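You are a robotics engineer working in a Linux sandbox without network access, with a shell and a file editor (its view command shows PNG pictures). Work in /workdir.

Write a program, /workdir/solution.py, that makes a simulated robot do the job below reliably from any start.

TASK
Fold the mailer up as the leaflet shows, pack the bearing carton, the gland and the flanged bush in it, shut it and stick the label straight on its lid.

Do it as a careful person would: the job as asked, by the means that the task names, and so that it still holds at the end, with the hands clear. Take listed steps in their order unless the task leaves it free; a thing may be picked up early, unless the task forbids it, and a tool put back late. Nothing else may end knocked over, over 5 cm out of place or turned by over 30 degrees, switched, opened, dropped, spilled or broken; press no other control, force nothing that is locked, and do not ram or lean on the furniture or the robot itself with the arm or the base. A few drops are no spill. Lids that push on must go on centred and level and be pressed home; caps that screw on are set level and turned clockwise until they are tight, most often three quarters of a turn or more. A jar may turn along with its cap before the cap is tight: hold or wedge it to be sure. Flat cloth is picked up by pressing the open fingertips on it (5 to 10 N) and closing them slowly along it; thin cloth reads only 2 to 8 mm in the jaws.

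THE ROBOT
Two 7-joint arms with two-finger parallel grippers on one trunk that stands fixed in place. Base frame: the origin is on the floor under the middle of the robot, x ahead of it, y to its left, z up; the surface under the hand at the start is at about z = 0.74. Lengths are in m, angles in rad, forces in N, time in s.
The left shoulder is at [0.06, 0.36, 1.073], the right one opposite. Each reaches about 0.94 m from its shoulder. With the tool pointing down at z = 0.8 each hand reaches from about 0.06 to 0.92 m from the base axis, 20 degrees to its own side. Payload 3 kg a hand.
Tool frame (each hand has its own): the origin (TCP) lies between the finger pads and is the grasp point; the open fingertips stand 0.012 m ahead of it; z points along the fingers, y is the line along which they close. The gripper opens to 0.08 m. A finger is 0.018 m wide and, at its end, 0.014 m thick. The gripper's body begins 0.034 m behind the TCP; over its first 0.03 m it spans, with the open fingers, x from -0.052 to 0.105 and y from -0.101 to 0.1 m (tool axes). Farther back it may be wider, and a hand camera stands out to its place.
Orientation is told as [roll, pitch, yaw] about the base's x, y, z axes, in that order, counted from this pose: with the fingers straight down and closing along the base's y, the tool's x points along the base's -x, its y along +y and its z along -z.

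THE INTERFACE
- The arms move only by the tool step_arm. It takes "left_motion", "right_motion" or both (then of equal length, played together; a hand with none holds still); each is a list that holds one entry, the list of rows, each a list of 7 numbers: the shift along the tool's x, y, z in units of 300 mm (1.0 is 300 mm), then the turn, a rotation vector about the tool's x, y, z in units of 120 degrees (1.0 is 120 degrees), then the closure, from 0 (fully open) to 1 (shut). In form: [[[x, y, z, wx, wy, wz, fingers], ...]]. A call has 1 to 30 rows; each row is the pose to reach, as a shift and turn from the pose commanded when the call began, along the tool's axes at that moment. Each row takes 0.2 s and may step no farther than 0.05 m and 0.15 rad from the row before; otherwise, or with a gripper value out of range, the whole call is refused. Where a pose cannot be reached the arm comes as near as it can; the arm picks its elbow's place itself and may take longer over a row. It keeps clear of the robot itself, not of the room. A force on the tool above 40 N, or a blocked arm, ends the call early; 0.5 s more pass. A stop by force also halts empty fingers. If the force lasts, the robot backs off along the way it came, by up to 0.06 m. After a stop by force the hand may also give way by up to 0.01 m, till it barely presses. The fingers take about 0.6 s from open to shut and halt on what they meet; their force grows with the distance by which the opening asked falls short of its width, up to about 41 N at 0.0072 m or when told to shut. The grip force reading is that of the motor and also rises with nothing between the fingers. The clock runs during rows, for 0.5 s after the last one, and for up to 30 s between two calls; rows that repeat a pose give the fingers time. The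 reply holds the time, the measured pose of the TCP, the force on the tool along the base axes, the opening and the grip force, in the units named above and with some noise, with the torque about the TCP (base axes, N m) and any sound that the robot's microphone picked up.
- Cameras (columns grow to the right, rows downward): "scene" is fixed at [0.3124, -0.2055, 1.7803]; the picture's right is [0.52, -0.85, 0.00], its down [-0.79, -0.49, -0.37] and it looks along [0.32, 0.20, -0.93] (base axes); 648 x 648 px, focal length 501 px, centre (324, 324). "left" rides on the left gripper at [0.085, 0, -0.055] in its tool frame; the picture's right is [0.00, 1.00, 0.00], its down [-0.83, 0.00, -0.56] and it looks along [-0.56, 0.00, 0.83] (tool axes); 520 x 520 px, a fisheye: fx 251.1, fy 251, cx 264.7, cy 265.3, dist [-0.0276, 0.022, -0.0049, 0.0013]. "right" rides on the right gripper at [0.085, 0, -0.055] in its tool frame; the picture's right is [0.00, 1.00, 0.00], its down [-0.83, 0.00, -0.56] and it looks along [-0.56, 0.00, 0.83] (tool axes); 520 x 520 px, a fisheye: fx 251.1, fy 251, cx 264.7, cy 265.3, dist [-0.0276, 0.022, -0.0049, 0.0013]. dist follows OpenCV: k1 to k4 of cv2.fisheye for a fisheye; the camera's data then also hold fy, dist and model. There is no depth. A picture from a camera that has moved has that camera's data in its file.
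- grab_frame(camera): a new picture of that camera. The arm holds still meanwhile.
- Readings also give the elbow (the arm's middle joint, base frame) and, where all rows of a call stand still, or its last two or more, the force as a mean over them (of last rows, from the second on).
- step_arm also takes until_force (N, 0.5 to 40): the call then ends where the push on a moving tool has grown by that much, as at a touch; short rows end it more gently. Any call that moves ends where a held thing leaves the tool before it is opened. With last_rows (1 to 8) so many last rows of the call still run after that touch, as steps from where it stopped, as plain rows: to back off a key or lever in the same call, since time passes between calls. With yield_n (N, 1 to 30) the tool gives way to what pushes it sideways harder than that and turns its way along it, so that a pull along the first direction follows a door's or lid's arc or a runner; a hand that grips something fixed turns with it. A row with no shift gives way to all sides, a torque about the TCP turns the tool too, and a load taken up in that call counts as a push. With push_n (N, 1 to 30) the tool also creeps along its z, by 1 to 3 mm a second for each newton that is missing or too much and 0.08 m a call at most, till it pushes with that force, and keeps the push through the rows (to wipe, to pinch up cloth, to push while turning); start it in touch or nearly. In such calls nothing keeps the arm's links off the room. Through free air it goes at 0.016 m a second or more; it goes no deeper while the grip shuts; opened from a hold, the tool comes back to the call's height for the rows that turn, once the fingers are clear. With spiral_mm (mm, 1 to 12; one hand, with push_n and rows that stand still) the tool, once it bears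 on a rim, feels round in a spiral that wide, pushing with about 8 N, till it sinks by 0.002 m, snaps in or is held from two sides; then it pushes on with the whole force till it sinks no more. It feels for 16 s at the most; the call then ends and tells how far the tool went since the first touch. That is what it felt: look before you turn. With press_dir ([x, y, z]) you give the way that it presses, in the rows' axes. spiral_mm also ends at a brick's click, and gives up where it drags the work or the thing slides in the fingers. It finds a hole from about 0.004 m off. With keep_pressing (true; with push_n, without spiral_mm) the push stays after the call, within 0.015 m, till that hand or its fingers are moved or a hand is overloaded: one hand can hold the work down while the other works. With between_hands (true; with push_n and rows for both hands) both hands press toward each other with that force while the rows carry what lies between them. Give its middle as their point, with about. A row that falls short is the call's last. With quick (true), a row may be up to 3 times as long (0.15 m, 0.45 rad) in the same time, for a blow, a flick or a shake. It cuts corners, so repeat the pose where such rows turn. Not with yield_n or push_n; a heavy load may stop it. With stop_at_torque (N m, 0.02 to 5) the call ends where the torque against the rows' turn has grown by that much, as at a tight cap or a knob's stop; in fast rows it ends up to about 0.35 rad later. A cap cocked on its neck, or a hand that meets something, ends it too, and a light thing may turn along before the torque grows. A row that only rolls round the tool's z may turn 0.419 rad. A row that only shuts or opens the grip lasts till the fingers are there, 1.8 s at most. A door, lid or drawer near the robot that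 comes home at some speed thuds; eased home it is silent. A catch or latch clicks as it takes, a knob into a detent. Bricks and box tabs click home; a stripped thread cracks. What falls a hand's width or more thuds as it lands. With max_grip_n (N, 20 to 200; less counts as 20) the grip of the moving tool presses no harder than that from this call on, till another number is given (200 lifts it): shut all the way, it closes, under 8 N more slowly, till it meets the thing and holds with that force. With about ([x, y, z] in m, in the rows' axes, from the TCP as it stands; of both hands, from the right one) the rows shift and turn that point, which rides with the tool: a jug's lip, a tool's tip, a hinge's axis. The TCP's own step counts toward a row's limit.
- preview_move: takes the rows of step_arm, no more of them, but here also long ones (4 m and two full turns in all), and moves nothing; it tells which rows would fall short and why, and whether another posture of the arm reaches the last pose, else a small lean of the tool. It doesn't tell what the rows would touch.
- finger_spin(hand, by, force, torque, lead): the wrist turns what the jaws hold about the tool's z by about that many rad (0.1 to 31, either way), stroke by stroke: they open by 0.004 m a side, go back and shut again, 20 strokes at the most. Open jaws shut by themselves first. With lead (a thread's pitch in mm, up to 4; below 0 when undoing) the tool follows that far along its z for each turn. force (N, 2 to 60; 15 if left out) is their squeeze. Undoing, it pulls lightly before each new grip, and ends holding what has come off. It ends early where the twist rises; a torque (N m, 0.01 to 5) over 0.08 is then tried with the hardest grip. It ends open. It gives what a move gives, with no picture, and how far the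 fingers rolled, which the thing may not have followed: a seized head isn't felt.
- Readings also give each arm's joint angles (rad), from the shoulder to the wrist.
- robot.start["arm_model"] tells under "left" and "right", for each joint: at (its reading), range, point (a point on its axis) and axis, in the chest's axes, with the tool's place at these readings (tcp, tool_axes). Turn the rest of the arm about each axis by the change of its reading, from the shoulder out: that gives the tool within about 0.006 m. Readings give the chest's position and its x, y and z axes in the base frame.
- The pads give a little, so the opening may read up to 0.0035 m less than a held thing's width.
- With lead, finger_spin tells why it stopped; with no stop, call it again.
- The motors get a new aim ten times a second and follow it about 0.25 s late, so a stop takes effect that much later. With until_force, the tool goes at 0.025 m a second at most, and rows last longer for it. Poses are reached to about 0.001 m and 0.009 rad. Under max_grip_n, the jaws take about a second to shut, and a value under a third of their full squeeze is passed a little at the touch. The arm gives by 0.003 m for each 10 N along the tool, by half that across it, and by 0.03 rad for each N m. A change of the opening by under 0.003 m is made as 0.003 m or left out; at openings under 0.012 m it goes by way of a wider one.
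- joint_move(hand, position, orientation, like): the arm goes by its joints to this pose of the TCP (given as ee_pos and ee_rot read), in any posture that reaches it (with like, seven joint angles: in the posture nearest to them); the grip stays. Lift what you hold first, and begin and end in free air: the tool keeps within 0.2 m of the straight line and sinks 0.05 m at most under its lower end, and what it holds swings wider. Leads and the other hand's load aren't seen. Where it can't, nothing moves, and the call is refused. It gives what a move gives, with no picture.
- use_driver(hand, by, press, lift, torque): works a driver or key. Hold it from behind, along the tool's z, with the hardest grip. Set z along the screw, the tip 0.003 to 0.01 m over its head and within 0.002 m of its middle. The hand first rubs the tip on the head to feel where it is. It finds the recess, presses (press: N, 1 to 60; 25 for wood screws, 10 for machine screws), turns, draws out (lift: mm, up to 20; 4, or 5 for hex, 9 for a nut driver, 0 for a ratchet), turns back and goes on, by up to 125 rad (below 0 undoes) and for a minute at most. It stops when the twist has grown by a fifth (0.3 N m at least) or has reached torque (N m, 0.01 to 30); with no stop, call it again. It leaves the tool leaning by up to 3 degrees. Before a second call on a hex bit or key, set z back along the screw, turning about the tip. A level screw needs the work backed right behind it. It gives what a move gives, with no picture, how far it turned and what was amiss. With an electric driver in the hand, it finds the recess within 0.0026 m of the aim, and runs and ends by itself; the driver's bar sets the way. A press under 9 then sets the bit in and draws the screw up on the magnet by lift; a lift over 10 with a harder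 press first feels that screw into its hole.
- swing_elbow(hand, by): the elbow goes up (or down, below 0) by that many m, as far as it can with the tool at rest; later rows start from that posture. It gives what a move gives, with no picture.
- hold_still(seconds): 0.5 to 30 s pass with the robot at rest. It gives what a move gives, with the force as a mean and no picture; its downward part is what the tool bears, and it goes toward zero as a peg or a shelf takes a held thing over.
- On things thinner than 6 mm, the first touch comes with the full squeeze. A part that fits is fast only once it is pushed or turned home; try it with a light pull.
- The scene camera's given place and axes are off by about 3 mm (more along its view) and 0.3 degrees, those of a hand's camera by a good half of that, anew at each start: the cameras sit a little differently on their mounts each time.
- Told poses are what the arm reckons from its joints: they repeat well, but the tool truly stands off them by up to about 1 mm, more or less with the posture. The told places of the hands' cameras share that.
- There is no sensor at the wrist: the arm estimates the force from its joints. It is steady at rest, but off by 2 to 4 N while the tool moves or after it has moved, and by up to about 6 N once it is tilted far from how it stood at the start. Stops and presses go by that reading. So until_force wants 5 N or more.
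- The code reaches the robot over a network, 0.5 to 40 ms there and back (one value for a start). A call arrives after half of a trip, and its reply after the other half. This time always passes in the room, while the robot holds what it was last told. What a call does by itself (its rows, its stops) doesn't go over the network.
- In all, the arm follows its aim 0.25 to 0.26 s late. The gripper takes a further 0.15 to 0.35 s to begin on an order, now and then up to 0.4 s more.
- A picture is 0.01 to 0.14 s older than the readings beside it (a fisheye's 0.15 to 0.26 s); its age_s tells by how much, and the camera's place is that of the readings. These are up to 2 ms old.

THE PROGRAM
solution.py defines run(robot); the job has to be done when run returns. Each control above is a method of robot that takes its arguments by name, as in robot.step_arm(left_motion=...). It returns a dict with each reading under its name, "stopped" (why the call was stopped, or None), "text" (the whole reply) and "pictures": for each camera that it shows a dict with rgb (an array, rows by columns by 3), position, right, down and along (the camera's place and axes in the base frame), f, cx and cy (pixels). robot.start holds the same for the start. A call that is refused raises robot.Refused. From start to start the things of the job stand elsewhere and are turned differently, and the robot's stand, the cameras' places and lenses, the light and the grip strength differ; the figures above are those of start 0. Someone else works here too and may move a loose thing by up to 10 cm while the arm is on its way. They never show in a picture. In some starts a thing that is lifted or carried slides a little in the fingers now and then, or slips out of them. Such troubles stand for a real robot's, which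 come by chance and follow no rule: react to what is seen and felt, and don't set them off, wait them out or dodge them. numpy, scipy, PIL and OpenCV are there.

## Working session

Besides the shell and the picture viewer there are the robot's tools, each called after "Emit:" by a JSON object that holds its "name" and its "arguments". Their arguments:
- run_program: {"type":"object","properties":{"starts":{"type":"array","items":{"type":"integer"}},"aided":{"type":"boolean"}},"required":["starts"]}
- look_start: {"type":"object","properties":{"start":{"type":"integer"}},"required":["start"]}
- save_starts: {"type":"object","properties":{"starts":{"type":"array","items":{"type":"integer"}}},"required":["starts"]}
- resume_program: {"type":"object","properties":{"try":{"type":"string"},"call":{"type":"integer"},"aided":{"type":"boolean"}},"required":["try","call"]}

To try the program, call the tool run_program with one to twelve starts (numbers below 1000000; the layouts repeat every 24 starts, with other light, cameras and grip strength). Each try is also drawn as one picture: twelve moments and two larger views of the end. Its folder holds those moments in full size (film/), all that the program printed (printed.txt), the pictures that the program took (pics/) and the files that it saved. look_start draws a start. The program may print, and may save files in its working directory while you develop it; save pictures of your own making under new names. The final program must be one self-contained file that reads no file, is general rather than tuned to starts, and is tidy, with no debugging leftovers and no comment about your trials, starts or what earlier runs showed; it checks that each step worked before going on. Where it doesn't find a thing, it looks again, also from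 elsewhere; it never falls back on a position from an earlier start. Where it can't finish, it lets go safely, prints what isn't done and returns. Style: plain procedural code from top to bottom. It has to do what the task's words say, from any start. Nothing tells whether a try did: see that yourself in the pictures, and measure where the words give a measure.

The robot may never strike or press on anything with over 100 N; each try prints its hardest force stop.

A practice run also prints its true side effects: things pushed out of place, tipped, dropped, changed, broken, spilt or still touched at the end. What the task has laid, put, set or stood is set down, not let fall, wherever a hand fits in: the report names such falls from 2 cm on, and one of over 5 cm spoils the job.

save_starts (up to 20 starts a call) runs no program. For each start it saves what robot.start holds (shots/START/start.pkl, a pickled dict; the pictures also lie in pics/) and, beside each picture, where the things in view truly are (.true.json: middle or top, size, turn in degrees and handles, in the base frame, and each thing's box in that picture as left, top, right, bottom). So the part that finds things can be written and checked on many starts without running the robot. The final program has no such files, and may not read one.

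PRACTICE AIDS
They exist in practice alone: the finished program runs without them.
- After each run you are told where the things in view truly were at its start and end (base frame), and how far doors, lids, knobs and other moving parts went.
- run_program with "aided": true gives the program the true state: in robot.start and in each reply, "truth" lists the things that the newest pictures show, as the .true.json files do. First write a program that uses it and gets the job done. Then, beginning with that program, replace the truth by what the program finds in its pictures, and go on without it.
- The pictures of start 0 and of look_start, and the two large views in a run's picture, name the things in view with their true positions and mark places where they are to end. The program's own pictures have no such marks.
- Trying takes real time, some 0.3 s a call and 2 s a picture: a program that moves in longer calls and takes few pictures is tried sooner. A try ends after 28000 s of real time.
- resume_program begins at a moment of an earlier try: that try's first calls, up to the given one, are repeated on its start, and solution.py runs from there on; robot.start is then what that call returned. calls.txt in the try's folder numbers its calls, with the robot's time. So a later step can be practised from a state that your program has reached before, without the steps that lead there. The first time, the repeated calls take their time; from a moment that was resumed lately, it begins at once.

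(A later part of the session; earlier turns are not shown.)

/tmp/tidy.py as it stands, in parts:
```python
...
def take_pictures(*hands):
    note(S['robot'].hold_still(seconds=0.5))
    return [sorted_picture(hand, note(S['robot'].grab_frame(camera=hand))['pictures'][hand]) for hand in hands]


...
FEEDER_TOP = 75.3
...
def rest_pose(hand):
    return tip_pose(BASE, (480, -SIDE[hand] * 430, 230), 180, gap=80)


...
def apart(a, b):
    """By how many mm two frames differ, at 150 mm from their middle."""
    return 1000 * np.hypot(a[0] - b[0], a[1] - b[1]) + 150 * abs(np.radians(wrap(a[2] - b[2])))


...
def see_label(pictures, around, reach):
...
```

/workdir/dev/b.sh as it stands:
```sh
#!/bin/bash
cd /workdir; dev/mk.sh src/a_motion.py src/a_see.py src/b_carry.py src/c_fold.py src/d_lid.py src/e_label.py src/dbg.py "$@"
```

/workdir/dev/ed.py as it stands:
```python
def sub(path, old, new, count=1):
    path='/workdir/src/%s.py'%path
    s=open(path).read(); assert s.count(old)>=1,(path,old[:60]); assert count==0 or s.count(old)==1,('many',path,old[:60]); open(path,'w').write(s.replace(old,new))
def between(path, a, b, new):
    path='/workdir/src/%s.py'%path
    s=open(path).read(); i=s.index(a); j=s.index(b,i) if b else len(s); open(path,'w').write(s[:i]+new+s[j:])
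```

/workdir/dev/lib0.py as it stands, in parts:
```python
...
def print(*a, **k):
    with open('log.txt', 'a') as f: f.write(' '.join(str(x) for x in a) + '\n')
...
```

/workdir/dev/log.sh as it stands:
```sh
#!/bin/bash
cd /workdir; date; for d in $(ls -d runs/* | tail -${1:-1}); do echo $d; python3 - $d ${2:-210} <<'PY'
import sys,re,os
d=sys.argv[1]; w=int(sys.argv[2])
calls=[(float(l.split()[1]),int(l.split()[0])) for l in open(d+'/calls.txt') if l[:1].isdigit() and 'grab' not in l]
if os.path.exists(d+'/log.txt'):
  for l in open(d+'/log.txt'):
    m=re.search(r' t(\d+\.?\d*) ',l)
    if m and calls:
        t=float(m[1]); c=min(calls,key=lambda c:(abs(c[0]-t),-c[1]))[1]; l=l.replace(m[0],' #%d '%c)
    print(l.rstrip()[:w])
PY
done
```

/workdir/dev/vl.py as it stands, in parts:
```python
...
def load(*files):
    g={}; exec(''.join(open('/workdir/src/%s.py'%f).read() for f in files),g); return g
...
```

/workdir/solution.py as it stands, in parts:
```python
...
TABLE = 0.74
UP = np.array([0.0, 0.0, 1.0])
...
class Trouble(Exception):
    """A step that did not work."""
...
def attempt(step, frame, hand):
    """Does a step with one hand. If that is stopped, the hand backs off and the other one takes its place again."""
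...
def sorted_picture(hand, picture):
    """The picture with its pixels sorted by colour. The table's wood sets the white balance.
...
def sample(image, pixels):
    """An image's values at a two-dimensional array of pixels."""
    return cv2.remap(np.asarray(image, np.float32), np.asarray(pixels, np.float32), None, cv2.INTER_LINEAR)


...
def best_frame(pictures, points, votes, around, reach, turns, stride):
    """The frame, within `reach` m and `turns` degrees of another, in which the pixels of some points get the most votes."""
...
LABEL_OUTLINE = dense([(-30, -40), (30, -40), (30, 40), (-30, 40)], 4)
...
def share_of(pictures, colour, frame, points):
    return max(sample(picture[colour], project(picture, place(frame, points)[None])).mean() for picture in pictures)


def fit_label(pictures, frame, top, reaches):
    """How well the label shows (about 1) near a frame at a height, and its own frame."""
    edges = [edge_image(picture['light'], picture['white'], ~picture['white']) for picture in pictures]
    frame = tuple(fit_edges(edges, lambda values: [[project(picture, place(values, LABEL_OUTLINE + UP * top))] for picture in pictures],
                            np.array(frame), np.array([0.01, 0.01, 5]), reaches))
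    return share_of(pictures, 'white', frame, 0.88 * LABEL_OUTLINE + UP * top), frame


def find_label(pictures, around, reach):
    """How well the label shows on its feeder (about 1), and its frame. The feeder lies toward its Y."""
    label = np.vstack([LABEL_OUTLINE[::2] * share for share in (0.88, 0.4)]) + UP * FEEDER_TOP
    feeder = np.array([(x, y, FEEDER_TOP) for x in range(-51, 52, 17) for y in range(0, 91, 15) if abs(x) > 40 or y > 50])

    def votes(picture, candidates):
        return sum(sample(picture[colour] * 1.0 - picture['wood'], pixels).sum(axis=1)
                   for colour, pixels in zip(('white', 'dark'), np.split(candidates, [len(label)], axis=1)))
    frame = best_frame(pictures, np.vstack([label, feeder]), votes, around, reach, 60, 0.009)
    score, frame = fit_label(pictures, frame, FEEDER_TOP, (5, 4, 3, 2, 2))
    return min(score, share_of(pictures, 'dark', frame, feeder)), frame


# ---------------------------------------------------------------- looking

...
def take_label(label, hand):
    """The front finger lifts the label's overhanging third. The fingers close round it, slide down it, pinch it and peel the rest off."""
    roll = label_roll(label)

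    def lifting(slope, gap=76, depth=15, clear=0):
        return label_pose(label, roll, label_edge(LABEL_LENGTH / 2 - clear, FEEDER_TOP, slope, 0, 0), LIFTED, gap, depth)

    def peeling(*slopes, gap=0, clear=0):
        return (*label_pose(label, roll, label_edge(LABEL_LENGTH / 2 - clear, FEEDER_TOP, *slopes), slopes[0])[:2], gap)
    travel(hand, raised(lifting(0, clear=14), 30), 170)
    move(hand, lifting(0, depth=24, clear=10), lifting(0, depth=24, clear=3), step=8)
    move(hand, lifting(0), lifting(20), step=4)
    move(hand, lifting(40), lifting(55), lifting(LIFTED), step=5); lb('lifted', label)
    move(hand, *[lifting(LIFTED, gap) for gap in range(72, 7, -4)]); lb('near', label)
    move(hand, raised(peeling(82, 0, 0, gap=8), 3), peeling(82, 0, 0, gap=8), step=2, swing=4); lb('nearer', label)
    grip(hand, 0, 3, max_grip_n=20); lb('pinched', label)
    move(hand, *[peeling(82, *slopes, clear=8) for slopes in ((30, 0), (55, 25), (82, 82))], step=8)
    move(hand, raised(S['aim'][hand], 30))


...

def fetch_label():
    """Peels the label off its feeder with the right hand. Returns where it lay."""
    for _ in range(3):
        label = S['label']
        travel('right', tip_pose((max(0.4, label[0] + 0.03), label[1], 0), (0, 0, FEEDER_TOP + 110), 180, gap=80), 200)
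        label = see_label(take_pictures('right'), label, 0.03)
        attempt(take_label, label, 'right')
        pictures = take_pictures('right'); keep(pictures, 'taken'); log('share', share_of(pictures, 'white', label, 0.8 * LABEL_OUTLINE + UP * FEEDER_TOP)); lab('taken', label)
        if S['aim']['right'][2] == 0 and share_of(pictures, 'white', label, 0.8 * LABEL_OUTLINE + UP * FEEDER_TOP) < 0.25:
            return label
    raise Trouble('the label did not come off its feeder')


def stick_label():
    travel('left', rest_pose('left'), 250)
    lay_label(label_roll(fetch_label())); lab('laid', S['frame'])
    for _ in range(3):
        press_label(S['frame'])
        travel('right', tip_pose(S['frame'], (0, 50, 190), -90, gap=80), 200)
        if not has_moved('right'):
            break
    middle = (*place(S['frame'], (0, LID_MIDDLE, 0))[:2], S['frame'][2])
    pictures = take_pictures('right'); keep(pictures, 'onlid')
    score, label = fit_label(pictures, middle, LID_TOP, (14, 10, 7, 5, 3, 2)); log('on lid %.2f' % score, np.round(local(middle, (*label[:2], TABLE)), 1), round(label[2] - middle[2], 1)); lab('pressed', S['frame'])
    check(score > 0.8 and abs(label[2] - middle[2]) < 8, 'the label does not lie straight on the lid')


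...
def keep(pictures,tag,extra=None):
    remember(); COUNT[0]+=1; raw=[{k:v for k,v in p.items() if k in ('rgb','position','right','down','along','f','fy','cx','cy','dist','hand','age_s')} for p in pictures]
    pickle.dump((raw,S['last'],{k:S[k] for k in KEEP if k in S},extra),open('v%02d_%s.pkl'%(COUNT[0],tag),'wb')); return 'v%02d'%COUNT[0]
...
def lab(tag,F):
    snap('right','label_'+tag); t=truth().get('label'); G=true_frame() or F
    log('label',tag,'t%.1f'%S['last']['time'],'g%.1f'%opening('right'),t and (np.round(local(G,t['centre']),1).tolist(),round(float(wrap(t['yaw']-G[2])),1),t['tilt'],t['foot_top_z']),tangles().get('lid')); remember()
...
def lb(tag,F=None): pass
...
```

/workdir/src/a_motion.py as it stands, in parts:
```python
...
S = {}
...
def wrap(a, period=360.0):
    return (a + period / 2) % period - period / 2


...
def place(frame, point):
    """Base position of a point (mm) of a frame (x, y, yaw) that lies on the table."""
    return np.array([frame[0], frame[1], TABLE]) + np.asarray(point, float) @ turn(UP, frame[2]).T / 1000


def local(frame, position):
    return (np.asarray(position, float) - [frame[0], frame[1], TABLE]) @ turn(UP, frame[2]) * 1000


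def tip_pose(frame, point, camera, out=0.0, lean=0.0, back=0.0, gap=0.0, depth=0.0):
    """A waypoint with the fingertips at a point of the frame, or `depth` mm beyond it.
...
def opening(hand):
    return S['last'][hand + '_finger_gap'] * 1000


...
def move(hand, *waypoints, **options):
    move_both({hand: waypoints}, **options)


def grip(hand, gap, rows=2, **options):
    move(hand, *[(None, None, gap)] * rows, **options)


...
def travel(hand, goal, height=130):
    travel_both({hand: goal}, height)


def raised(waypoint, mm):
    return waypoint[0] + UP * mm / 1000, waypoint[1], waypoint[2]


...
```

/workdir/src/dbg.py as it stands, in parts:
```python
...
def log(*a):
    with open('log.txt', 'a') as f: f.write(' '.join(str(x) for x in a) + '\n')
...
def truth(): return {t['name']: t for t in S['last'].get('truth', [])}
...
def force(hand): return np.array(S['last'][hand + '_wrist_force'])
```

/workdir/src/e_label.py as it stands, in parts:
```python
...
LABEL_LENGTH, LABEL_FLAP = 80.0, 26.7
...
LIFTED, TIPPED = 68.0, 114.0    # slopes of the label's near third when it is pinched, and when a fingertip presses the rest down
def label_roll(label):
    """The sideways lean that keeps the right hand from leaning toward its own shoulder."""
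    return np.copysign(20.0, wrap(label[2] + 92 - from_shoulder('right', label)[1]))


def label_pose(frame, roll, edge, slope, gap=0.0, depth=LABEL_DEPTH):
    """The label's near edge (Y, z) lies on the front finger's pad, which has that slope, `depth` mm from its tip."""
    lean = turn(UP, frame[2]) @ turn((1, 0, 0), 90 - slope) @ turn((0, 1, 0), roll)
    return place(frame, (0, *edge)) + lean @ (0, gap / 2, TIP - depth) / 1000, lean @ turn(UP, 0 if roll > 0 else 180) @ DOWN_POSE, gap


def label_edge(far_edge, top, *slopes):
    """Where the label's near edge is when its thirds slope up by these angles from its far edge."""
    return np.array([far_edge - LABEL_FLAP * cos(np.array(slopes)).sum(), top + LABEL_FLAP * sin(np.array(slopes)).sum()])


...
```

```bash
cd /workdir; dev/log.sh 1 250
```

```text
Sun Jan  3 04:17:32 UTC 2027
runs/121_start60
v01 label 1.00 [  0.58   -0.387 -88.909] err(-1.2 2.3 0.1)
4to8 8.0/8.0 7.4/7.4 9.0/9.0 8.0/8.0 8.3/8.3 8.3/8.3
4to16 16.3/16.3 15.9/15.9 16.3/16.3 16.3/16.3 16.1/16.1 16.3/16.3
2to16 16.1/16.1 15.4/15.4 16.1/16.1 17.7/17.7 15.0/15.0 17.5/17.5
4x2 16.3/16.3 16.6/16.6 16.6/16.6 15.9/15.9 16.3/16.3 16.1/16.1
== STAGE done, 0 left #393 M(0.9 -0.6 0.0)
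```

```bash
cd /workdir; cat > src/t3.py <<'E'

def stand_clear(): pass
def tl():
    t=truth().get('label'); return (*t['centre'][:2],t['yaw'])
def ls(G):
    t=truth().get('label')
    return t and '(%.0f %.0f z%.0f y%.0f t%d g%.0f)'%(*local(G,t['centre'])[:2],1000*t['foot_top_z'][1]-815,wrap(t['yaw']-G[2]),t['tilt'],opening('right'))
def restore(label, home):
    def pose(frame, z): return tip_pose(frame, (0, 20, FEEDER_TOP + z), -90, gap=24)
    travel('right', pose(label, 25), 140)
    move('right', pose(label, 3), step=10); move('right', pose(label, -1.5), step=1.5); f=force('right')
    move('right', pose(home, -1.5), step=4, swing=2); a=ls(home); move('right', pose(home, 25), step=8); log('restored',np.round(f),a,ls(home))
def trial(label,gaps,hand='right'):
    roll = label_roll(label)
    def lifting(slope, gap=76, depth=15, clear=0):
        return label_pose(label, roll, label_edge(LABEL_LENGTH / 2 - clear, FEEDER_TOP, slope, 0, 0), LIFTED, gap, depth)
    def peeling(*slopes, gap=0, clear=0):
        return (*label_pose(label, roll, label_edge(LABEL_LENGTH / 2 - clear, FEEDER_TOP, *slopes), slopes[0])[:2], gap)
    out=[]
    travel(hand, raised(lifting(0, clear=14), 30), 140)
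    move(hand, lifting(0, depth=24, clear=10), lifting(0, depth=24, clear=3), step=8)
    move(hand, lifting(0), lifting(20), step=4)
    move(hand, lifting(40), lifting(55), lifting(LIFTED), step=5); out.append(ls(label))
    move(hand, *[lifting(LIFTED, gap) for gap in gaps]); out.append(ls(label))
    g=gaps[-1]
    move(hand, raised(peeling(82, 0, 0, gap=g), 3), peeling(82, 0, 0, gap=g), step=2, swing=4); out.append(ls(label))
    move(hand, lifting(LIFTED,g), step=3)
    move(hand, *[lifting(LIFTED, gap) for gap in gaps[::-1]], lifting(LIFTED))
    move(hand, lifting(40), lifting(20), lifting(0, depth=24, clear=3), lifting(0, depth=24, clear=14), raised(lifting(0, clear=14), 30), step=8); out.append(ls(label))
    log(*out)
VARIANTS=[list(range(72,7,-4))]*10
def FIRST():
    travel('left', rest_pose('left'), 250)
    label = S['label']; hand='right'
    travel('right', tip_pose((max(0.4, label[0] + 0.03), label[1], 0), (0, 0, FEEDER_TOP + 110), 180, gap=80), 200)
    home = see_label(take_pictures('right'), label, 0.03); true=tl()
    for gaps in VARIANTS:
        trial(home,gaps)
        if apart(tl(),true)>3: restore(tl(),true)
E
dev/b.sh src/t3.py
```

```text
(no output)
```

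Emit:
{"name": "resume_program", "arguments": {"try": "114_start60", "call": 316, "aided": true}}

```text
start 60: the program ran to its end; ended at 759 s after 95 calls; force stops 0; side effects: none; picture: runs/122_start60/film.png
truly, at the start (base frame, m): mailer middle [0.598, -0.088, 0.741], turned 118.0 degrees; bearing carton middle [0.499, 0.232, 0.748], turned -119.0 degrees; mailer inside top [0.595, -0.09, 0.743], turned 118.0 degrees; gland middle [0.769, 0.194, 0.748], turned 0.0 degrees; flanged bush middle [0.595, 0.238, 0.749], turned 178.0 degrees; label middle [0.578, -0.388, 0.815], turned -89.0 degrees; mailer left back ear middle [0.576, -0.238, 0.741], turned to 0.0 degrees (shut 90.0, open 0.0); label feeder middle [0.621, -0.387, 0.777], turned -89.0 degrees; mailer left lid wing middle [0.491, -0.272, 0.741], turned to 0.0 degrees (shut 90.0, open 0.0); mailer left outer wall middle [0.66, -0.204, 0.741], turned to -0.0 degrees (shut 90.0, open 0.0); mailer left wall top middle [0.677, -0.235, 0.741], turned to 0.0 degrees (shut 90.0, open 0.0); mailer back wall middle [0.518, -0.132, 0.741], turned to -0.0 degrees (shut 90.0, open 0.0); mailer lid middle [0.439, -0.174, 0.741], turned to -0.0 degrees (shut 90.0, open 0.0); mailer left inner wall middle [0.694, -0.266, 0.741], turned to 0.0 degrees (shut 90.0, open 0.0); mailer right inner wall middle [0.502, 0.09, 0.741], turned to 0.0 degrees (shut 90.0, open 0.0); mailer tuck flap middle [0.363, -0.215, 0.741], turned to -0.0 degrees (shut 90.0, open 0.0)
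truly, at the end (base frame, m): mailer middle [0.516, 0.092, 0.741], turned -91.0 degrees; label middle [0.579, -0.388, 0.815], turned -89.0 degrees; label feeder middle [0.621, -0.387, 0.777], turned -89.0 degrees; mailer left wall top middle [0.518, 0.187, 0.807], turned to 89.5 degrees (shut 90.0, open 0.0); mailer left outer wall middle [0.518, 0.191, 0.774], turned to 89.6 degrees (shut 90.0, open 0.0); mailer left inner wall middle [0.518, 0.183, 0.775], turned to 89.8 degrees (shut 90.0, open 0.0); mailer left lid wing middle [0.519, 0.178, 0.78], turned to 92.7 degrees (shut 90.0, open 0.0); mailer lid middle [0.517, 0.092, 0.805], turned to 90.7 degrees (shut 90.0, open 0.0); mailer right wall top middle [0.515, -0.003, 0.807], turned to 89.3 degrees (shut 90.0, open 0.0); mailer right outer wall middle [0.515, -0.006, 0.774], turned to 89.6 degrees (shut 90.0, open 0.0); mailer tuck flap middle [0.46, 0.093, 0.774], turned to 88.9 degrees (shut 90.0, open 0.0); mailer front wall middle [0.457, 0.093, 0.774], turned to 89.2 degrees (shut 90.0, open 0.0); mailer right inner wall middle [0.515, 0.001, 0.775], turned to 90.1 degrees (shut 90.0, open 0.0); mailer back wall middle [0.575, 0.091, 0.774], turned to 91.2 degrees (shut 90.0, open 0.0)
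truly, parts that move: mailer left back ear turns from 90 (shut) to 0 (open) degrees: 0 at the start, 0 to 0 on the way, 0 at the end; mailer left lid wing turns from 90 (shut) to 0 (open) degrees: 0 at the start, 0 to 92.7 on the way, 92.7 at the end; mailer left outer wall turns from 90 (shut) to 0 (open) degrees: -0 at the start, -0 to 89.6 on the way, 89.6 at the end; mailer left wall top turns from 90 (shut) to 0 (open) degrees: 0 at the start, 0 to 89.5 on the way, 89.5 at the end; mailer back wall turns from 90 (shut) to 0 (open) degrees: -0 at the start, -0 to 91.2 on the way, 91.2 at the end; mailer lid turns from 90 (shut) to 0 (open) degrees: -0 at the start, -0 to 90.7 on the way, 90.7 at the end; mailer left inner wall turns from 90 (shut) to 0 (open) degrees: 0 at the start, 0 to 89.8 on the way, 89.8 at the end; mailer right inner wall turns from 90 (shut) to 0 (open) degrees: 0 at the start, 0 to 90.1 on the way, 90.1 at the end
The mailer is folded, packed, shut and labelled.
```

```bash
cd /workdir; dev/log.sh 1 250
```

```text
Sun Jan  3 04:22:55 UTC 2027
runs/122_start60
v01 label 1.00 [  0.58   -0.387 -88.909] err(-1.2 2.3 0.1)
(1 10 z27 y-0 #1 g76) (1 5 z34 y-0 t28 g8) (1 8 z32 y-0 t12 g8) (1 -1 z1 y-0 #1 g76)
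(1 4 z34 y-0 #18 g76) (1 5 z34 y-0 t26 g8) (1 9 z32 y-0 t11 g8) (1 -1 z1 y-0 t0 g76)
(1 5 z35 y-0 #19 g76) (1 5 z35 y-0 t27 g8) (1 8 z31 y-0 t10 g8) (1 -1 z1 y-0 t0 g77)
(1 5 z34 y-0 #18 g77) (1 5 z34 y-0 t25 g7) (1 9 z31 y-0 t10 g7) (1 -1 z1 y-0 t0 g76)
(1 5 z34 y-0 #19 g76) (1 5 z34 y-0 t28 g8) (1 8 z31 y-0 t11 g8) (1 -1 z1 y-0 t0 g76)
(1 5 z34 y-0 #18 g76) (1 6 z34 y-0 t25 g6) (1 8 z31 y-0 t11 g7) (1 -1 z1 y-0 t0 g76)
(1 5 z34 y-0 #18 g76) (1 7 z35 y-0 t21 g1) (1 8 z31 y-0 t11 g8) (1 -1 z1 y-0 t0 g76)
(1 5 z34 y-0 #18 g76) (1 7 z35 y-0 t23 g4) (1 8 z31 y-0 t9 g8) (1 -1 z1 y-0 t0 g76)
(1 8 z26 y-0 #1 g76) (1 5 z34 y-0 t26 g8) (1 8 z31 y-0 t11 g8) (1 -1 z1 y-0 #1 g76)
(1 5 z34 y-0 #19 g76) (1 5 z33 y-0 t24 g7) (1 8 z31 y-0 t10 g8) (1 -1 z1 y-0 t0 g76)
== STAGE done, 0 left #411 M(0.9 -0.6 0.0)
```

```bash
cd /workdir; python3 - <<'E'
s=open('src/t3.py').read()
s=s.replace("""    move(hand, lifting(LIFTED,g), step=3)
""","""    grip(hand, 0, 3, max_grip_n=20); out.append(ls(label)); grip(hand,g,4)
    move(hand, lifting(LIFTED,g), step=3)
""").replace("VARIANTS=[list(range(72,7,-4))]*10","VARIANTS=[list(range(72,15,-4))]*8")
s=s.replace("""        if apart(tl(),true)>3: restore(tl(),true)
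""","""        if apart(tl(),true)>3: restore(tl(),true)
    restore(tl(),(*place(true,(3,31,0))[:2],true[2]-6)); log(ls(true)); restore(tl(),true); trial(home,VARIANTS[0])
""")
open('src/t3.py','w').write(s)
E
dev/b.sh src/t3.py
```

```text
(no output)
```

Emit:
{"name": "resume_program", "arguments": {"try": "114_start60", "call": 316, "aided": true}}

```text
start 60: the program ran to its end; ended at 810 s after 124 calls; force stops 0; side effects: none; picture: runs/123_start60/film.png
truly, at the start (base frame, m): mailer middle [0.598, -0.088, 0.741], turned 118.0 degrees; bearing carton middle [0.499, 0.232, 0.748], turned -119.0 degrees; mailer inside top [0.595, -0.09, 0.743], turned 118.0 degrees; gland middle [0.769, 0.194, 0.748], turned 0.0 degrees; flanged bush middle [0.595, 0.238, 0.749], turned 178.0 degrees; label middle [0.578, -0.388, 0.815], turned -89.0 degrees; mailer left back ear middle [0.576, -0.238, 0.741], turned to 0.0 degrees (shut 90.0, open 0.0); label feeder middle [0.621, -0.387, 0.777], turned -89.0 degrees; mailer left lid wing middle [0.491, -0.272, 0.741], turned to 0.0 degrees (shut 90.0, open 0.0); mailer left outer wall middle [0.66, -0.204, 0.741], turned to -0.0 degrees (shut 90.0, open 0.0); mailer left wall top middle [0.677, -0.235, 0.741], turned to 0.0 degrees (shut 90.0, open 0.0); mailer back wall middle [0.518, -0.132, 0.741], turned to -0.0 degrees (shut 90.0, open 0.0); mailer lid middle [0.439, -0.174, 0.741], turned to -0.0 degrees (shut 90.0, open 0.0); mailer left inner wall middle [0.694, -0.266, 0.741], turned to 0.0 degrees (shut 90.0, open 0.0); mailer right inner wall middle [0.502, 0.09, 0.741], turned to 0.0 degrees (shut 90.0, open 0.0); mailer tuck flap middle [0.363, -0.215, 0.741], turned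 to -0.0 degrees (shut 90.0, open 0.0)
truly, at the end (base frame, m): mailer middle [0.516, 0.092, 0.741], turned -91.0 degrees; label middle [0.579, -0.386, 0.815], turned -89.0 degrees; label feeder middle [0.621, -0.387, 0.777], turned -89.0 degrees; mailer left wall top middle [0.518, 0.187, 0.807], turned to 89.5 degrees (shut 90.0, open 0.0); mailer left outer wall middle [0.518, 0.191, 0.774], turned to 89.6 degrees (shut 90.0, open 0.0); mailer left inner wall middle [0.518, 0.183, 0.775], turned to 89.8 degrees (shut 90.0, open 0.0); mailer left lid wing middle [0.519, 0.178, 0.78], turned to 92.7 degrees (shut 90.0, open 0.0); mailer lid middle [0.517, 0.092, 0.805], turned to 90.7 degrees (shut 90.0, open 0.0); mailer right wall top middle [0.515, -0.003, 0.807], turned to 89.3 degrees (shut 90.0, open 0.0); mailer right outer wall middle [0.515, -0.006, 0.774], turned to 89.6 degrees (shut 90.0, open 0.0); mailer tuck flap middle [0.46, 0.093, 0.774], turned to 88.9 degrees (shut 90.0, open 0.0); mailer front wall middle [0.457, 0.093, 0.774], turned to 89.2 degrees (shut 90.0, open 0.0); mailer right inner wall middle [0.515, 0.001, 0.775], turned to 90.1 degrees (shut 90.0, open 0.0); mailer back wall middle [0.575, 0.091, 0.774], turned to 91.2 degrees (shut 90.0, open 0.0)
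truly, parts that move: mailer left back ear turns from 90 (shut) to 0 (open) degrees: 0 at the start, 0 to 0 on the way, 0 at the end; mailer left lid wing turns from 90 (shut) to 0 (open) degrees: 0 at the start, 0 to 92.7 on the way, 92.7 at the end; mailer left outer wall turns from 90 (shut) to 0 (open) degrees: -0 at the start, -0 to 89.6 on the way, 89.6 at the end; mailer left wall top turns from 90 (shut) to 0 (open) degrees: 0 at the start, 0 to 89.5 on the way, 89.5 at the end; mailer back wall turns from 90 (shut) to 0 (open) degrees: -0 at the start, -0 to 91.2 on the way, 91.2 at the end; mailer lid turns from 90 (shut) to 0 (open) degrees: -0 at the start, -0 to 90.7 on the way, 90.7 at the end; mailer left inner wall turns from 90 (shut) to 0 (open) degrees: 0 at the start, 0 to 89.8 on the way, 89.8 at the end; mailer right inner wall turns from 90 (shut) to 0 (open) degrees: 0 at the start, 0 to 90.1 on the way, 90.1 at the end
The mailer is folded, packed, shut and labelled.
```

```bash
cd /workdir; cut -c1-200 $(ls -d runs/* | tail -1)/log.txt
```

```text
v01 label 1.00 [  0.58   -0.387 -88.86 ] err(-1.2 2.2 0.1)
(1 9 z27 y-0 t0 g76) (1 4 z34 y-0 t31 g16) (1 6 z31 y-0 t15 g16) (1 11 z31 y-0 t9 g1) (1 -0 z1 y-0 t0 g76)
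(1 9 z26 y-0 t0 g76) (1 8 z26 y-0 t1 g16) (1 8 z25 y-0 t0 g16) (1 11 z27 y-0 t0 g0) (1 -0 z1 y-2 t0 g76)
restored [-4.  0.  7.] (0 2 z0 y-2 t0 g24) (0 2 z0 y-2 t0 g24)
(1 9 z25 y-2 t0 g76) (1 6 z32 y-2 t30 g16) (1 7 z29 y-2 t14 g16) (1 11 z31 y-0 t8 g0) (1 -1 z0 y-0 t0 g77)
(1 5 z33 y-0 t30 g77) (1 6 z34 y-0 t32 g15) (1 6 z30 y-0 t15 g15) (1 11 z31 y-0 t9 g0) (2 -5 z2 y-1 t3 g76)
restored [-3. -0.  5.] (1 -2 z1 y-1 t0 g24) (1 -2 z1 y-1 t0 g25)
(2 9 z27 y-1 t0 g76) (2 8 z34 y-4 t23 g15) (1 6 z30 y-6 t13 g15) (-1 11 z31 y-0 t8 g0) (-1 -1 z1 y-0 t0 g76)
(-1 5 z34 y-0 t31 g76) (-1 5 z34 y-0 t32 g16) (-1 6 z30 y-0 t15 g16) (-1 11 z31 y-0 t8 g1) (-1 -1 z0 y-0 t0 g76)
(-1 8 z26 y-0 t0 g76) (-1 6 z34 y-0 t31 g16) (-1 6 z30 y-0 t14 g16) (-2 11 z30 y-0 t7 g0) (-1 -1 z1 y-0 t0 g77)
(-2 5 z34 y-0 t31 g77) (-2 5 z35 y-0 t32 g16) (-2 6 z31 y-0 t16 g16) (-2 10 z30 y-0 t7 g0) (-1 -1 z1 y-0 t0 g76)
restored [-3. -1.  5.] (-2 -30 z1 y6 t0 g24) (-2 -30 z1 y6 t0 g24)
(-2 1 z1 y0 t0 g24)
restored [-3. -1.  5.] (-2 1 z1 y0 t0 g25) (-2 1 z1 y0 t0 g24)
(-2 8 z26 y-0 t0 g76) (-2 8 z26 y-0 t0 g16) (-2 7 z25 y-0 t0 g16) (-2 10 z27 y-0 t0 g0) (-1 -1 z1 y-0 t0 g76)
== STAGE done, 0 left t810.2 M(0.9 -0.6 0.0) 
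```

```bash
cd /workdir; mkdir -p bak/c14; cp src/*.py bak/c14/; python3 - <<'E'
import sys; sys.path.insert(0,'dev')
from ed import *
sub('e_label',"for gap in range(72, 7, -4)]); lb('near', label)","for gap in range(72, 15, -4)]); lb('near', label)")
sub('e_label',"raised(peeling(82, 0, 0, gap=8), 3), peeling(82, 0, 0, gap=8)","raised(peeling(82, 0, 0, gap=16), 3), peeling(82, 0, 0, gap=16)")
between('e_label','def fetch_label','def stick_label','''def draw_label_back(label, home):
    """Two fingertips draw a label that has slid on its feeder back to where it overhung."""
    def on(frame, z):
        return tip_pose(frame, (0, 20, FEEDER_TOP + z), -90, gap=24)
    travel('right', on(label, 25), 170)
    move('right', on(label, 3), step=10)
    move('right', on(label, -1.5), on(home, -1.5), step=2, swing=2)
    move('right', on(home, 25), step=8)


def fetch_label():
    """Peels the label off its feeder with the right hand. Returns where it lay."""
    for _ in range(4):
        home = S['label']
        travel('right', tip_pose((max(0.4, home[0] + 0.03), home[1], 0), (0, 0, FEEDER_TOP + 110), 180, gap=80), 200)
        home = see_label(take_pictures('right'), home, 0.03)
        attempt(take_label, home, 'right')
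        pictures = take_pictures('right'); keep(pictures, 'taken')
        score, label = find_label(pictures, home, 0.06, feeder=False); log('left on feeder %.2f' % score, np.round(local(home, (*label[:2], TABLE)), 1)); lab('taken', home)
        if score < 0.6 and S['aim']['right'][2] == 0:
            return home
        if score > 0.6 and apart(label, home) > 5:
            draw_label_back(label, home)
    raise Trouble('the label did not come off its feeder')


''')
between('a_see','def find_label','# ---------------------------------------------------------------- looking','''def find_label(pictures, around, reach, feeder=True):
    """How well the label shows at the feeder's height (about 1), and its frame. With `feeder`, that has to lie toward its Y."""
    label = np.vstack([LABEL_OUTLINE[::2] * share for share in (0.88, 0.4)]) + UP * FEEDER_TOP
    beside = np.array([(x, y, FEEDER_TOP) for x in range(-51, 52, 17) for y in range(0, 91, 15) if abs(x) > 40 or y > 50])

    def votes(picture, candidates):
        return sum(weight * sample(picture[colour] * 1.0 - picture['wood'], pixels).sum(axis=1)
                   for colour, weight, pixels in zip(('white', 'dark'), (1, feeder), np.split(candidates, [len(label)], axis=1)))
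    frame = best_frame(pictures, np.vstack([label, beside]), votes, around, reach, 60, 0.009)
    score, frame = fit_label(pictures, frame, FEEDER_TOP, (5, 4, 3, 2, 2))
    return min(score, share_of(pictures, 'dark', frame, beside)) if feeder else score, frame


''')
E
cat dev/ed.py; dev/b.sh; cat > dev/vt.py <<'E'
import sys,pickle,glob,os
sys.path.insert(0,'/workdir')
from solution import *
for f in sorted(glob.glob('/workdir/runs/1[01]*/v*_taken.pkl')):
    raw,last,keepS,_=pickle.load(open(f,'rb')); S.update(keepS)
    pics=[sorted_picture(p['hand'],p) for p in raw]
    sc,fr=find_label(pics,S['label'],0.06,feeder=False)
    t={t['name']:t for t in last.get('truth',[])}.get('label')
    print(f[14:],'%.2f'%sc,np.round(local(S['label'],(*fr[:2],TABLE))[:2],1),round(fr[2]-S['label'][2],1),t and (np.round(local(S['label'],t['centre'])).tolist(),t['tilt']))
E
python3 dev/vt.py
```

```text
def sub(path, old, new, count=1):
    path='/workdir/src/%s.py'%path
    s=open(path).read(); assert s.count(old)>=1,(path,old[:60]); assert count==0 or s.count(old)==1,('many',path,old[:60]); open(path,'w').write(s.replace(old,new))
def between(path, a, b, new):
    path='/workdir/src/%s.py'%path
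    s=open(path).read(); i=s.index(a); j=s.index(b,i) if b else len(s); open(path,'w').write(s[:i]+new+s[j:])
101_start24/v04_taken.pkl 0.10 [42.2 29.2] -0.1 ([-0.0, 20.0, 136.0], 70)
102_start48/v36_taken.pkl 0.23 [33.6 42.7] 8.9 ([0.0, 18.0, 143.0], 70)
102_start49/v47_taken.pkl 0.08 [-31.   33.5] -10.5 ([1.0, 20.0, 140.0], 70)
102_start50/v38_taken.pkl 0.26 [-65.9  -1.1] -42.3 ([1.0, 16.0, 143.0], 70)
107_start52/v38_taken.pkl 0.09 [38.8 23.6] -3.2 ([1.0, 16.0, 143.0], 70)
107_start53/v40_taken.pkl 0.08 [41.6 33.7] -3.2 ([0.0, 18.0, 140.0], 70)
107_start54/v42_taken.pkl 0.23 [33.3 36.7] 6.6 ([-0.0, 16.0, 142.0], 70)
107_start55/v38_taken.pkl 0.16 [25.5 37.6] 20.6 ([-0.0, 16.0, 142.0], 70)
107_start56/v38_taken.pkl 0.13 [38.9 33.9] -19.6 ([-1.0, 16.0, 143.0], 70)
107_start59/v36_taken.pkl 0.84 [ 1.9 19.4] 1.0 ([3.0, 19.0, 75.0], 0)
112_start52/v02_taken.pkl 1.00 [-0.4  4.7] 0.3 ([1.0, 5.0, 75.0], 0)
112_start52/v04_taken.pkl 0.13 [-68.3  23.6] 4.0 ([1.0, 15.0, 148.0], 68)
113_start52/v02_taken.pkl 0.31 [-54.8  24.9] -9.0 ([1.0, 26.0, 145.0], 83)
114_start60/v44_taken.pkl 1.00 [ 3.8 32.1] -6.3 ([3.0, 31.0, 75.0], 0)
114_start61/v41_taken.pkl 0.23 [-59.7  23.5] -7.9 ([1.0, 25.0, 148.0], 83)
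114_start62/v47_taken.pkl 0.16 [-70.9  24.5] -5.1 ([0.0, 25.0, 150.0], 83)
114_start63/v38_taken.pkl 0.29 [60.8 26.8] 6.6 ([0.0, 26.0, 146.0], 83)
114_start64/v41_taken.pkl 0.22 [67.9 31.9] 10.1 ([-0.0, 27.0, 151.0], 82)
114_start65/v38_taken.pkl 0.22 [-54.4  25.3] -9.3 ([2.0, 27.0, 145.0], 83)
115_start60/v02_taken.pkl 0.27 [56.9 29.5] 12.0 ([1.0, 26.0, 149.0], 81)
116_start60/v02_taken.pkl 0.31 [59.8 27. ] 8.9 ([-1.0, 27.0, 143.0], 82)
```

```bash
cd /workdir; cat src/c_fold.py
```

```text
# ---------------------------------------------------------------- folding

WALL_HINGE, WALL_HEIGHT = 59.0, 64.5
EAR_HINGE, EAR_LENGTH = 94.9, 55.0
SIDE_HINGE = 98.3
PINCH_X, PINCH_ROLL = 76.0, 10.0
PINCH_FORCE = 32
LIFT_DEPTH = 17.0
CLAMP_RADIUS = 34.0


def outward(hand):
    return 90 - 90 * SIDE[hand]


def front_pose(frame, hand, point, tilt, roll, gap, offset=(0, 0, 0), twist=0.0):
    """A hand whose fingers close across the front wall: tilted toward the robot, and rolled to its own side.

    The offset (mm: outward, toward the lid, along the fingers) names the place in the hand that lies at the point.
    """
    lean = turn(UP, frame[2] + twist) @ turn((1, 0, 0), tilt) @ turn((0, 1, 0), roll * SIDE[hand])
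    return place(frame, point) - lean @ (np.multiply(offset, (SIDE[hand], 1, -1))) / 1000, lean @ turn(UP, outward(hand) + 180) @ DOWN_POSE, gap


def front_point(hand, angle, radius, outside=0.0):
    return (SIDE[hand] * PINCH_X, -WALL_HINGE - radius * cos(angle) - outside * sin(angle), MID + radius * sin(angle) - outside * cos(angle))


def pinch_pose(frame, hand, angle=90, radius=52, gap=0, roll=PINCH_ROLL):
    return front_pose(frame, hand, front_point(hand, angle, radius), 90 - angle, roll, gap)


def tipped(frame, holder, angle, waypoint):
    """A waypoint that goes along when the mailer is tipped about the floor's edge on the holding hand's side."""
    pivot = place(frame, (SIDE[holder] * SIDE_HINGE, 0, 0))
    tip = turn(heading(frame[2] + 90), SIDE[holder] * angle)
    return pivot + tip @ (waypoint[0] - pivot), tip @ waypoint[1], waypoint[2]


def floor_pose(frame, z):
    return tip_pose(frame, (-50, 20, z), 180, 180, 18, -HALF_FINGER)


def raise_front_wall(frame, hand):
    """The other hand holds the floor down. A finger lifts the front wall where it overhangs the table, takes it and stands it upright."""
    def pushing(angle, tilt, beyond=-0.5, gap=80, back=0):
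        return front_pose(frame, hand, front_point(hand, angle, WALL_HEIGHT + beyond, MID), tilt, 0, gap, (0, -gap / 2, TIP - LIFT_DEPTH + back))

    def pinching(angle):
        return pinch_pose(frame, hand, angle, WALL_HEIGHT + TIP - LIFT_DEPTH, roll=0)
    holder = OTHER[hand]
    start = {holder: floor_pose(frame, 18), hand: pushing(0, 17, 5, back=38)}
    travel_both({key: raised(pose, 70) for key, pose in start.items()}, 120)
    check(not has_moved(*HANDS), 'the mailer has moved')
    move_both({key: [pose] for key, pose in start.items()})
    move_both({holder: [floor_pose(frame, 6)], hand: [pushing(0, 17, 4, back=22)]}, step=6)
    move_both({holder: [floor_pose(frame, -2.3)], hand: [pushing(0, 17, 3.5)]}, step=2.5); st('beside', frame)
    move(hand, pushing(0, 17, -1), step=2)
    move(hand, pushing(8, 24, -1), pushing(16, 32, -1), pushing(26, 40), step=4, swing=3)
    move(hand, *[pushing(angle, min(40, 90 - angle)) for angle in (34, 42, 50, 55)], step=6)
    move(hand, *[pushing(55, 35, gap=gap) for gap in range(74, 7, -6)], *[pinching(55)] * 3, max_grip_n=200); st('pinched', frame)
    check(holds_card(hand), 'the front wall was not caught')
    travel(holder, look_pose(S['work'], holder), 130)
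    move(hand, *[pinching(angle) for angle in (62, 70, 80, 90)], step=6); st('upright', frame)


def take_front_wall(hand, radius=52, angle=90):
    """Pinches the front wall, unless the hand has it already. A wall that has sprung back is stood up again."""
    for tries in range(3):
        if holds_card(hand):
            return
        if tries:
            back_off(hand)
            look(hand, {}, {'front wall': 55})
        frame, now = S['frame'], angle if angle_of('front wall') > 80 else angle_of('front wall')
        travel(hand, pinch_pose(frame, hand, now, 90, 30), 120)
        if not (play({hand: [pinch_pose(frame, hand, now, radius + 6, 30)]}, step=12) or play({hand: [pinch_pose(frame, hand, now, radius, 30)]}, step=2)):
            grip(hand, 0, 3, max_grip_n=PINCH_FORCE)
            move(hand, *[pinch_pose(frame, hand, between, radius) for between in np.linspace(now, angle, 3)[1:]], step=6); st('taken', frame)
            S['folds']['front wall'] = 90
    check(holds_card(hand), 'the front wall is not in the fingers')


def leave_front_wall(hand):
    let_go(hand, 30)
    above = pinch_pose(S['frame'], hand, 90, 92, 30)
    move(hand, above, (above[0] + 0.05 * heading(S['frame'][2] + outward(hand)) + 0.03 * UP, None, None))


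def bring_to_work():
    """Slides the blank to the table's edge, raises its front wall there, and draws it back by that wall to where it is folded."""
    S['work'] = work_frame()
    for _ in range(3):
        bring_to_edge()
        attempt(raise_front_wall, S['frame'], 'right')
        if holds_card('right'):
            break
        travel_both({hand: look_pose(S['frame'], hand) for hand in HANDS}, 200)
        see_mailer(HANDS, {}, {'front wall': 25})
    check(holds_card('right'), 'the front wall could not be raised')
    radius = WALL_HEIGHT + TIP - LIFT_DEPTH + 0.5
    for _ in range(3):
        take_front_wall('right', radius)
        move('right', *[pinch_pose(frame, 'right', radius=radius, roll=0) for frame in way_to_work(S['frame'])], step=20); st('drawn', S['work'])
        S['frame'] = S['work']
        look('left', {'front wall': 90}, {'front wall': 55})
        if holds_card('right') and apart(S['frame'], S['work']) < 25:
            return
    raise Trouble('the mailer could not be drawn back from the edge')


def crease_front_wall(frame, hand):
    """The other hand holds the blank down while the front finger sweeps the wall far over, so that it springs back less."""
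    def holding(z):
        return tip_pose(frame, (-45, 110, z), 180, 180, 22, -HALF_FINGER, 80)

    def sweep(angle, gap=40, roll=24):
        return front_pose(frame, hand, front_point(hand, angle, 50, MID), 0, roll, gap, (HALF_FINGER, -gap / 2, TIP))
    travel(OTHER[hand], holding(12), 120)
    move(OTHER[hand], holding(-3), step=3); st('held' + walls(frame), frame)
    move(hand, *[sweep(86, gap, 0) for gap in (12, 12, 12, 24, 40)], *[sweep(angle) for angle in (86, 100, 110, 120, 130, 140, 150, 150, 150)], step=8); st('over' + walls(frame), frame)
    move(hand, *[sweep(angle) for angle in (135, 120, 105, 86)], *[pinch_pose(frame, hand, gap=gap) for gap in (24, 12, 0, 0, 0)], step=12, max_grip_n=PINCH_FORCE); st('again' + walls(frame), frame)


def fold_front_ear(frame, hand):
    """The shut fingers sweep the upright front wall's ear round, nearly onto the wall; it springs back to square."""
    side = SIDE[hand]

    def sweep(angle, z=40):
        ahead = MID + 9.3 * abs(sin(angle)) + 17 * abs(cos(angle))
        point = (side * (EAR_HINGE + 38 * cos(angle) + ahead * sin(angle)), -WALL_HINGE + 38 * sin(angle) - ahead * cos(angle), z)
        return tip_pose(frame, point, outward(hand), outward(hand), 20)
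    travel(hand, sweep(-15, 75), 100)
    move(hand, sweep(-15), *[sweep(angle) for angle in range(0, 166, 15)], sweep(172), sweep(176), sweep(176), step=14); st('swept', frame)
    move(hand, *[sweep(angle) for angle in (160, 140, 120, 100, 80)], sweep(80, 90), step=20); st('rest', frame)


def back_ear_pose(frame, hand, angle, lean, under=0.0, radius=EAR_LENGTH):
    """The shut fingers' inner side touches the flat back wall's ear at a radius, with the tips `under` mm beyond that."""
    reach = radius * cos(angle) + MID * sin(angle) - under * sin(lean)
    z = MID + radius * sin(angle) - MID * cos(angle) - under * cos(lean)
    return tip_pose(frame, (SIDE[hand] * (EAR_HINGE + reach), 84, z), outward(hand), outward(hand), lean, HALF_FINGER)


def fold_back_ear(frame, hand):
    """The other hand tips the blank so that the fingers get under the back ear, and they fold it right over."""
    holder = OTHER[hand]
    hold = S['aim'][holder]

    def ear(tip, *pose):
        return tipped(frame, holder, tip, back_ear_pose(frame, hand, *pose))

    def holding(tip):
        return raised(tipped(frame, holder, tip, hold), 0 if angle_of(holder + ' front ear') else EAR_LENGTH * sin(tip))
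    travel(hand, ear(8, 0, 33, 0, EAR_LENGTH + 30), 100)
    move(holder, holding(8), swing=3); st('tipped', frame)
    move(hand, ear(8, 0, 33, 17, EAR_LENGTH + 12), ear(8, 0, 33, 17, EAR_LENGTH + 1), step=8)
    steps = [(8, 8, 33, 16), (8, 18, 33, 14), (8, 28, 33, 12), (6, 38, 31, 11), (3, 50, 28, 11), (0, 62, 20, 11)]
    move_both({hand: [ear(*step) for step in steps], holder: [holding(step[0]) for step in steps]}, step=8); st('ear up', frame)
    over = [ear(0, angle, 0, 0, EAR_LENGTH - 11) for angle in (90, 105, 120, 135, 150, 161, 167, 170, 172, 173, 174, 174)]
    move(hand, ear(0, 76, 10, 11), *over, step=12); st('over', frame)
    move(hand, *over[4::-1], ear(0, 80, 0, -30), step=20); st('rest', frame)


def raise_back_wall(frame, hand):
    """The hand swings the back wall up by its standing ear, and the blank gives a little under the pull.

    The other hand then leans the front wall in, so that its body presses the other back ear down and keeps the back wall up.
    """
    holder, start = OTHER[hand], angle_of('back wall')

    def holding(angle, gap=0):
        hinge = WALL_HINGE - np.interp(angle, (start, start + (68 - start) * 0.3, 68, 96), (0, 11, 13, 2))
        point = (SIDE[hand] * EAR_HINGE, hinge + 41 * cos(angle) - 47 * sin(angle), MID + 41 * sin(angle) + 47 * cos(angle))
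        return tip_pose(frame, point, -90, -90, np.interp(angle, (68, 96), (-12, 15)), gap=gap, depth=TIP)
    move(holder, pinch_pose(frame, holder, 78, CLAMP_RADIUS), swing=4)
    travel(hand, raised(holding(start, 44), 35), 110)
    move(hand, holding(start, 44), step=12)
    grip(hand, 0, 3, max_grip_n=20); st('ear held', frame)
    check(holds_card(hand), 'the back ear is not in the fingers')
    move(hand, *[holding(angle) for angle in (*np.arange(start + 4, 96, 4), 96, 96, 94)], step=6); st('back up' + walls(frame), frame)
    clamp = [pinch_pose(frame, holder, angle, CLAMP_RADIUS) for angle in (88, 94.5)]
    move(holder, *clamp, raised(clamp[-1], -5), step=2, swing=1.5); st('clamped' + walls(frame), frame)
    let_go(hand, 30)
    move(hand, raised(S['aim'][hand], 70)); st('off' + walls(frame), frame)


def side_point(outer, top, inner, radius):
    """A point (outward, up) on the underside of a side's inner wall, for the angles of the side's three creases."""
    angle = outer + top + inner
    return (SIDE_HINGE + 65 * cos(outer) + 6.7 * cos(outer + top) + radius * cos(angle) + MID * sin(angle),
            MID + 65 * sin(outer) + 6.7 * sin(outer + top) + radius * sin(angle) - MID * cos(angle))


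def side_pose(frame, hand, point, lean, gap, back, depth=0.0):
    return tip_pose(frame, (SIDE[hand] * point[0], -5, point[1]), -90, outward(hand), lean, back, gap, depth)


def raise_side(frame, hand):
    """The other hand tips the mailer so that a finger gets under the side, and it creases the outer wall upright."""
    holder = OTHER[hand]
    hold = S['aim'][holder]

    def pushing(tip, outer, flex, radius=61):
        lean = np.clip(72 - outer, -8, 38) + tip * 0.5
        return tipped(frame, holder, tip, side_pose(frame, hand, side_point(outer, flex, flex, radius), lean, 80, -40, 19))
    travel(hand, pushing(7, 0, 0, 85), 130)
    move(holder, tipped(frame, holder, 7, hold), swing=3); st('tipped', frame)
    move(hand, pushing(7, 0, 0, 63), step=8); st('under', frame)
    steps = [(7, 2, 2), (4, 6, 6), (0, 14, 8)]
    move_both({hand: [pushing(*step) for step in steps], holder: [tipped(frame, holder, step[0], hold) for step in steps]}, step=7); st('level', frame)
    move(hand, *[pushing(0, outer, 8) for outer in (22, 30, 40, 50, 60, 70, 77, 84)], step=11); st('raised', frame)
    move(hand, *[pushing(0, outer, 2) for outer in (70, 55, 40)], side_pose(frame, hand, (235, 160), 20, 80, -40), step=18); st('rest', frame)


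def loosen_clamp(hand):
    """The clamping fingers open a little, so that the front wall leans out of the way of the side's top."""
    move(hand, *[(*raised(S['aim'][hand], -2)[:2], 8)] * 4, step=2); st('loose' + walls(S['frame']), S['frame'])
    grip(hand, 8, 3, push_n=14, keep_pressing=True); st('kept' + walls(S['frame']), S['frame'])
    adopt(hand)


def rolling_pose(frame, hand, angle):
    """The inner finger's back, and then its pad, on the inner wall that has been rolled over by this angle in all."""
    top = min(angle - 98, 98)
    lean = np.interp(angle, (185, 245), (15, -4))
    point = side_point(90, top, angle - 90 - top, np.interp(angle, (110, 140, 205, 240), (40, 18, 18, 46)))
    gap = 40 if angle < 175 else (SIDE_HINGE + 2 - point[0] + max(0, (point[1] - 66) * sin(lean))) / cos(lean)
    return side_pose(frame, hand, point, lean, gap, gap / 2 + (THICK_FINGER if angle < 180 - lean else 0))


def squeezing_pose(frame, hand, inner, z, gap=None):
    """The inner fingertip low on the inner wall, the outer finger's root on the outer wall's top."""
    width = max(11, (SIDE_HINGE + MID - inner) * cos(7) + (67 - z) * sin(7))
    return side_pose(frame, hand, (inner, z), -7, width if gap is None else gap, width / 2)


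def roll_side(frame, hand):
    """The fingers roll the inner wall over the ears, draw its tabs to their slots, and the palm presses them in till they click."""
    def upright(outer):
        return raised(side_pose(frame, hand, side_point(outer, 4, 4, 61), 15, 40, 20 + THICK_FINGER), -20)

    def palm(z):
        return side_pose(frame, hand, (95.5, z - TIP), 0, 24, 0)
    move(hand, *[side_pose(frame, hand, (218, z), 20, 40, 20 + THICK_FINGER) for z in (140, 140, 140, 140, 140, 80)], step=30)
    move(hand, *[upright(outer) for outer in (45, 55, 65, 75, 85, 90)], step=12); st('up', frame)
    move(hand, *[rolling_pose(frame, hand, angle) for angle in (110, 125, 140, 160, 170)], step=8); st('a170' + tab(hand) + walls(frame), frame)
    way = [rolling_pose(frame, hand, angle) for angle in (180, 190, 200, 215, 230, 240, 247)]
    for _ in range(4):
        drawing = [(79, 22), (82, 22), (85, 22.5), (88, 23), (91, 23), (92, 23, 8), (92, 23, 5), (92, 23, 0), (92, 23, 0)]
        move(hand, *way, *[squeezing_pose(frame, hand, *at) for at in drawing], step=7, max_grip_n=40); st('closed' + tab(hand) + walls(frame), frame)
        move(hand, *[squeezing_pose(frame, hand, 92, z, 0) for z in (23, 23, 15, 15, 15, 22.5)], step=2, max_grip_n=20); st('pushed' + tab(hand) + walls(frame), frame)
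        move(hand, *[palm(z) for z in (35, 35, 35, 35, 26, 26, 26, 38)], step=2); st('palm' + tab(hand) + walls(frame), frame)
        if clicks():
            move(hand, raised(S['aim'][hand], 80)); st('off', frame)
            return
        way = []
    raise Trouble('the tabs of the %s side did not click' % hand)


def fold_ears(hand, radius):
    front, back = {hand + ' front ear': 88}, {hand + ' back ear': 88}
    look(hand)
    for _ in range(3):
        take_front_wall(OTHER[hand], radius)
        for ear, step in ((' front ear', fold_front_ear), (' back ear', fold_back_ear)):
            if not angle_of(hand + ear):
                attempt(step, S['frame'], hand)
        look(hand, {**front, **back}, front, back, {}, shift=(0, 110, 0))
        if angle_of(hand + ' front ear') and angle_of(hand + ' back ear'):
            return
    raise Trouble('the %s ears did not fold' % hand)


def fold_back_wall():
    for _ in range(3):
        take_front_wall('right', CLAMP_RADIUS)
        attempt(raise_back_wall, S['frame'], 'left')
        look('left', *[{'back wall': angle} for angle in (88, 65, 45, 25, 0)])
        if angle_of('back wall') > 78:
            return
        check(angle_of('back wall') < 60, 'the back wall stuck halfway')
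    raise Trouble('the back wall did not stay up')


def side_angles(hand, *angles):
    return dict(zip((hand + ' outer wall', hand + ' wall top', hand + ' inner wall'), angles))


def fold_side(hand):
    for _ in range(3):
        attempt(raise_side, S['frame'], hand)
        look(hand, side_angles(hand, 42, 2, 2), side_angles(hand, 20, 2, 2), {})
        if angle_of(hand + ' outer wall') > 25:
            break
    else:
        raise Trouble('the %s side did not rise' % hand)
    if hand == 'left':
        loosen_clamp('right')
    roll_side(S['frame'], hand)
    look(hand, side_angles(hand, 90, 90, 90))


def erect():
    """Folds the blank up to an open box. One hand holds the front wall all the time."""
    attempt(crease_front_wall, S['frame'], 'right')
    take_front_wall('left')
    leave_front_wall('right')
    fold_ears('right', 52)
    take_front_wall('right', CLAMP_RADIUS)
    leave_front_wall('left')
    fold_ears('left', CLAMP_RADIUS)
    fold_back_wall()
    fold_side('left')
    take_front_wall('left', 45, 87.5)
    leave_front_wall('right')
    look('right')
    fold_side('right')
    leave_front_wall('left')
```

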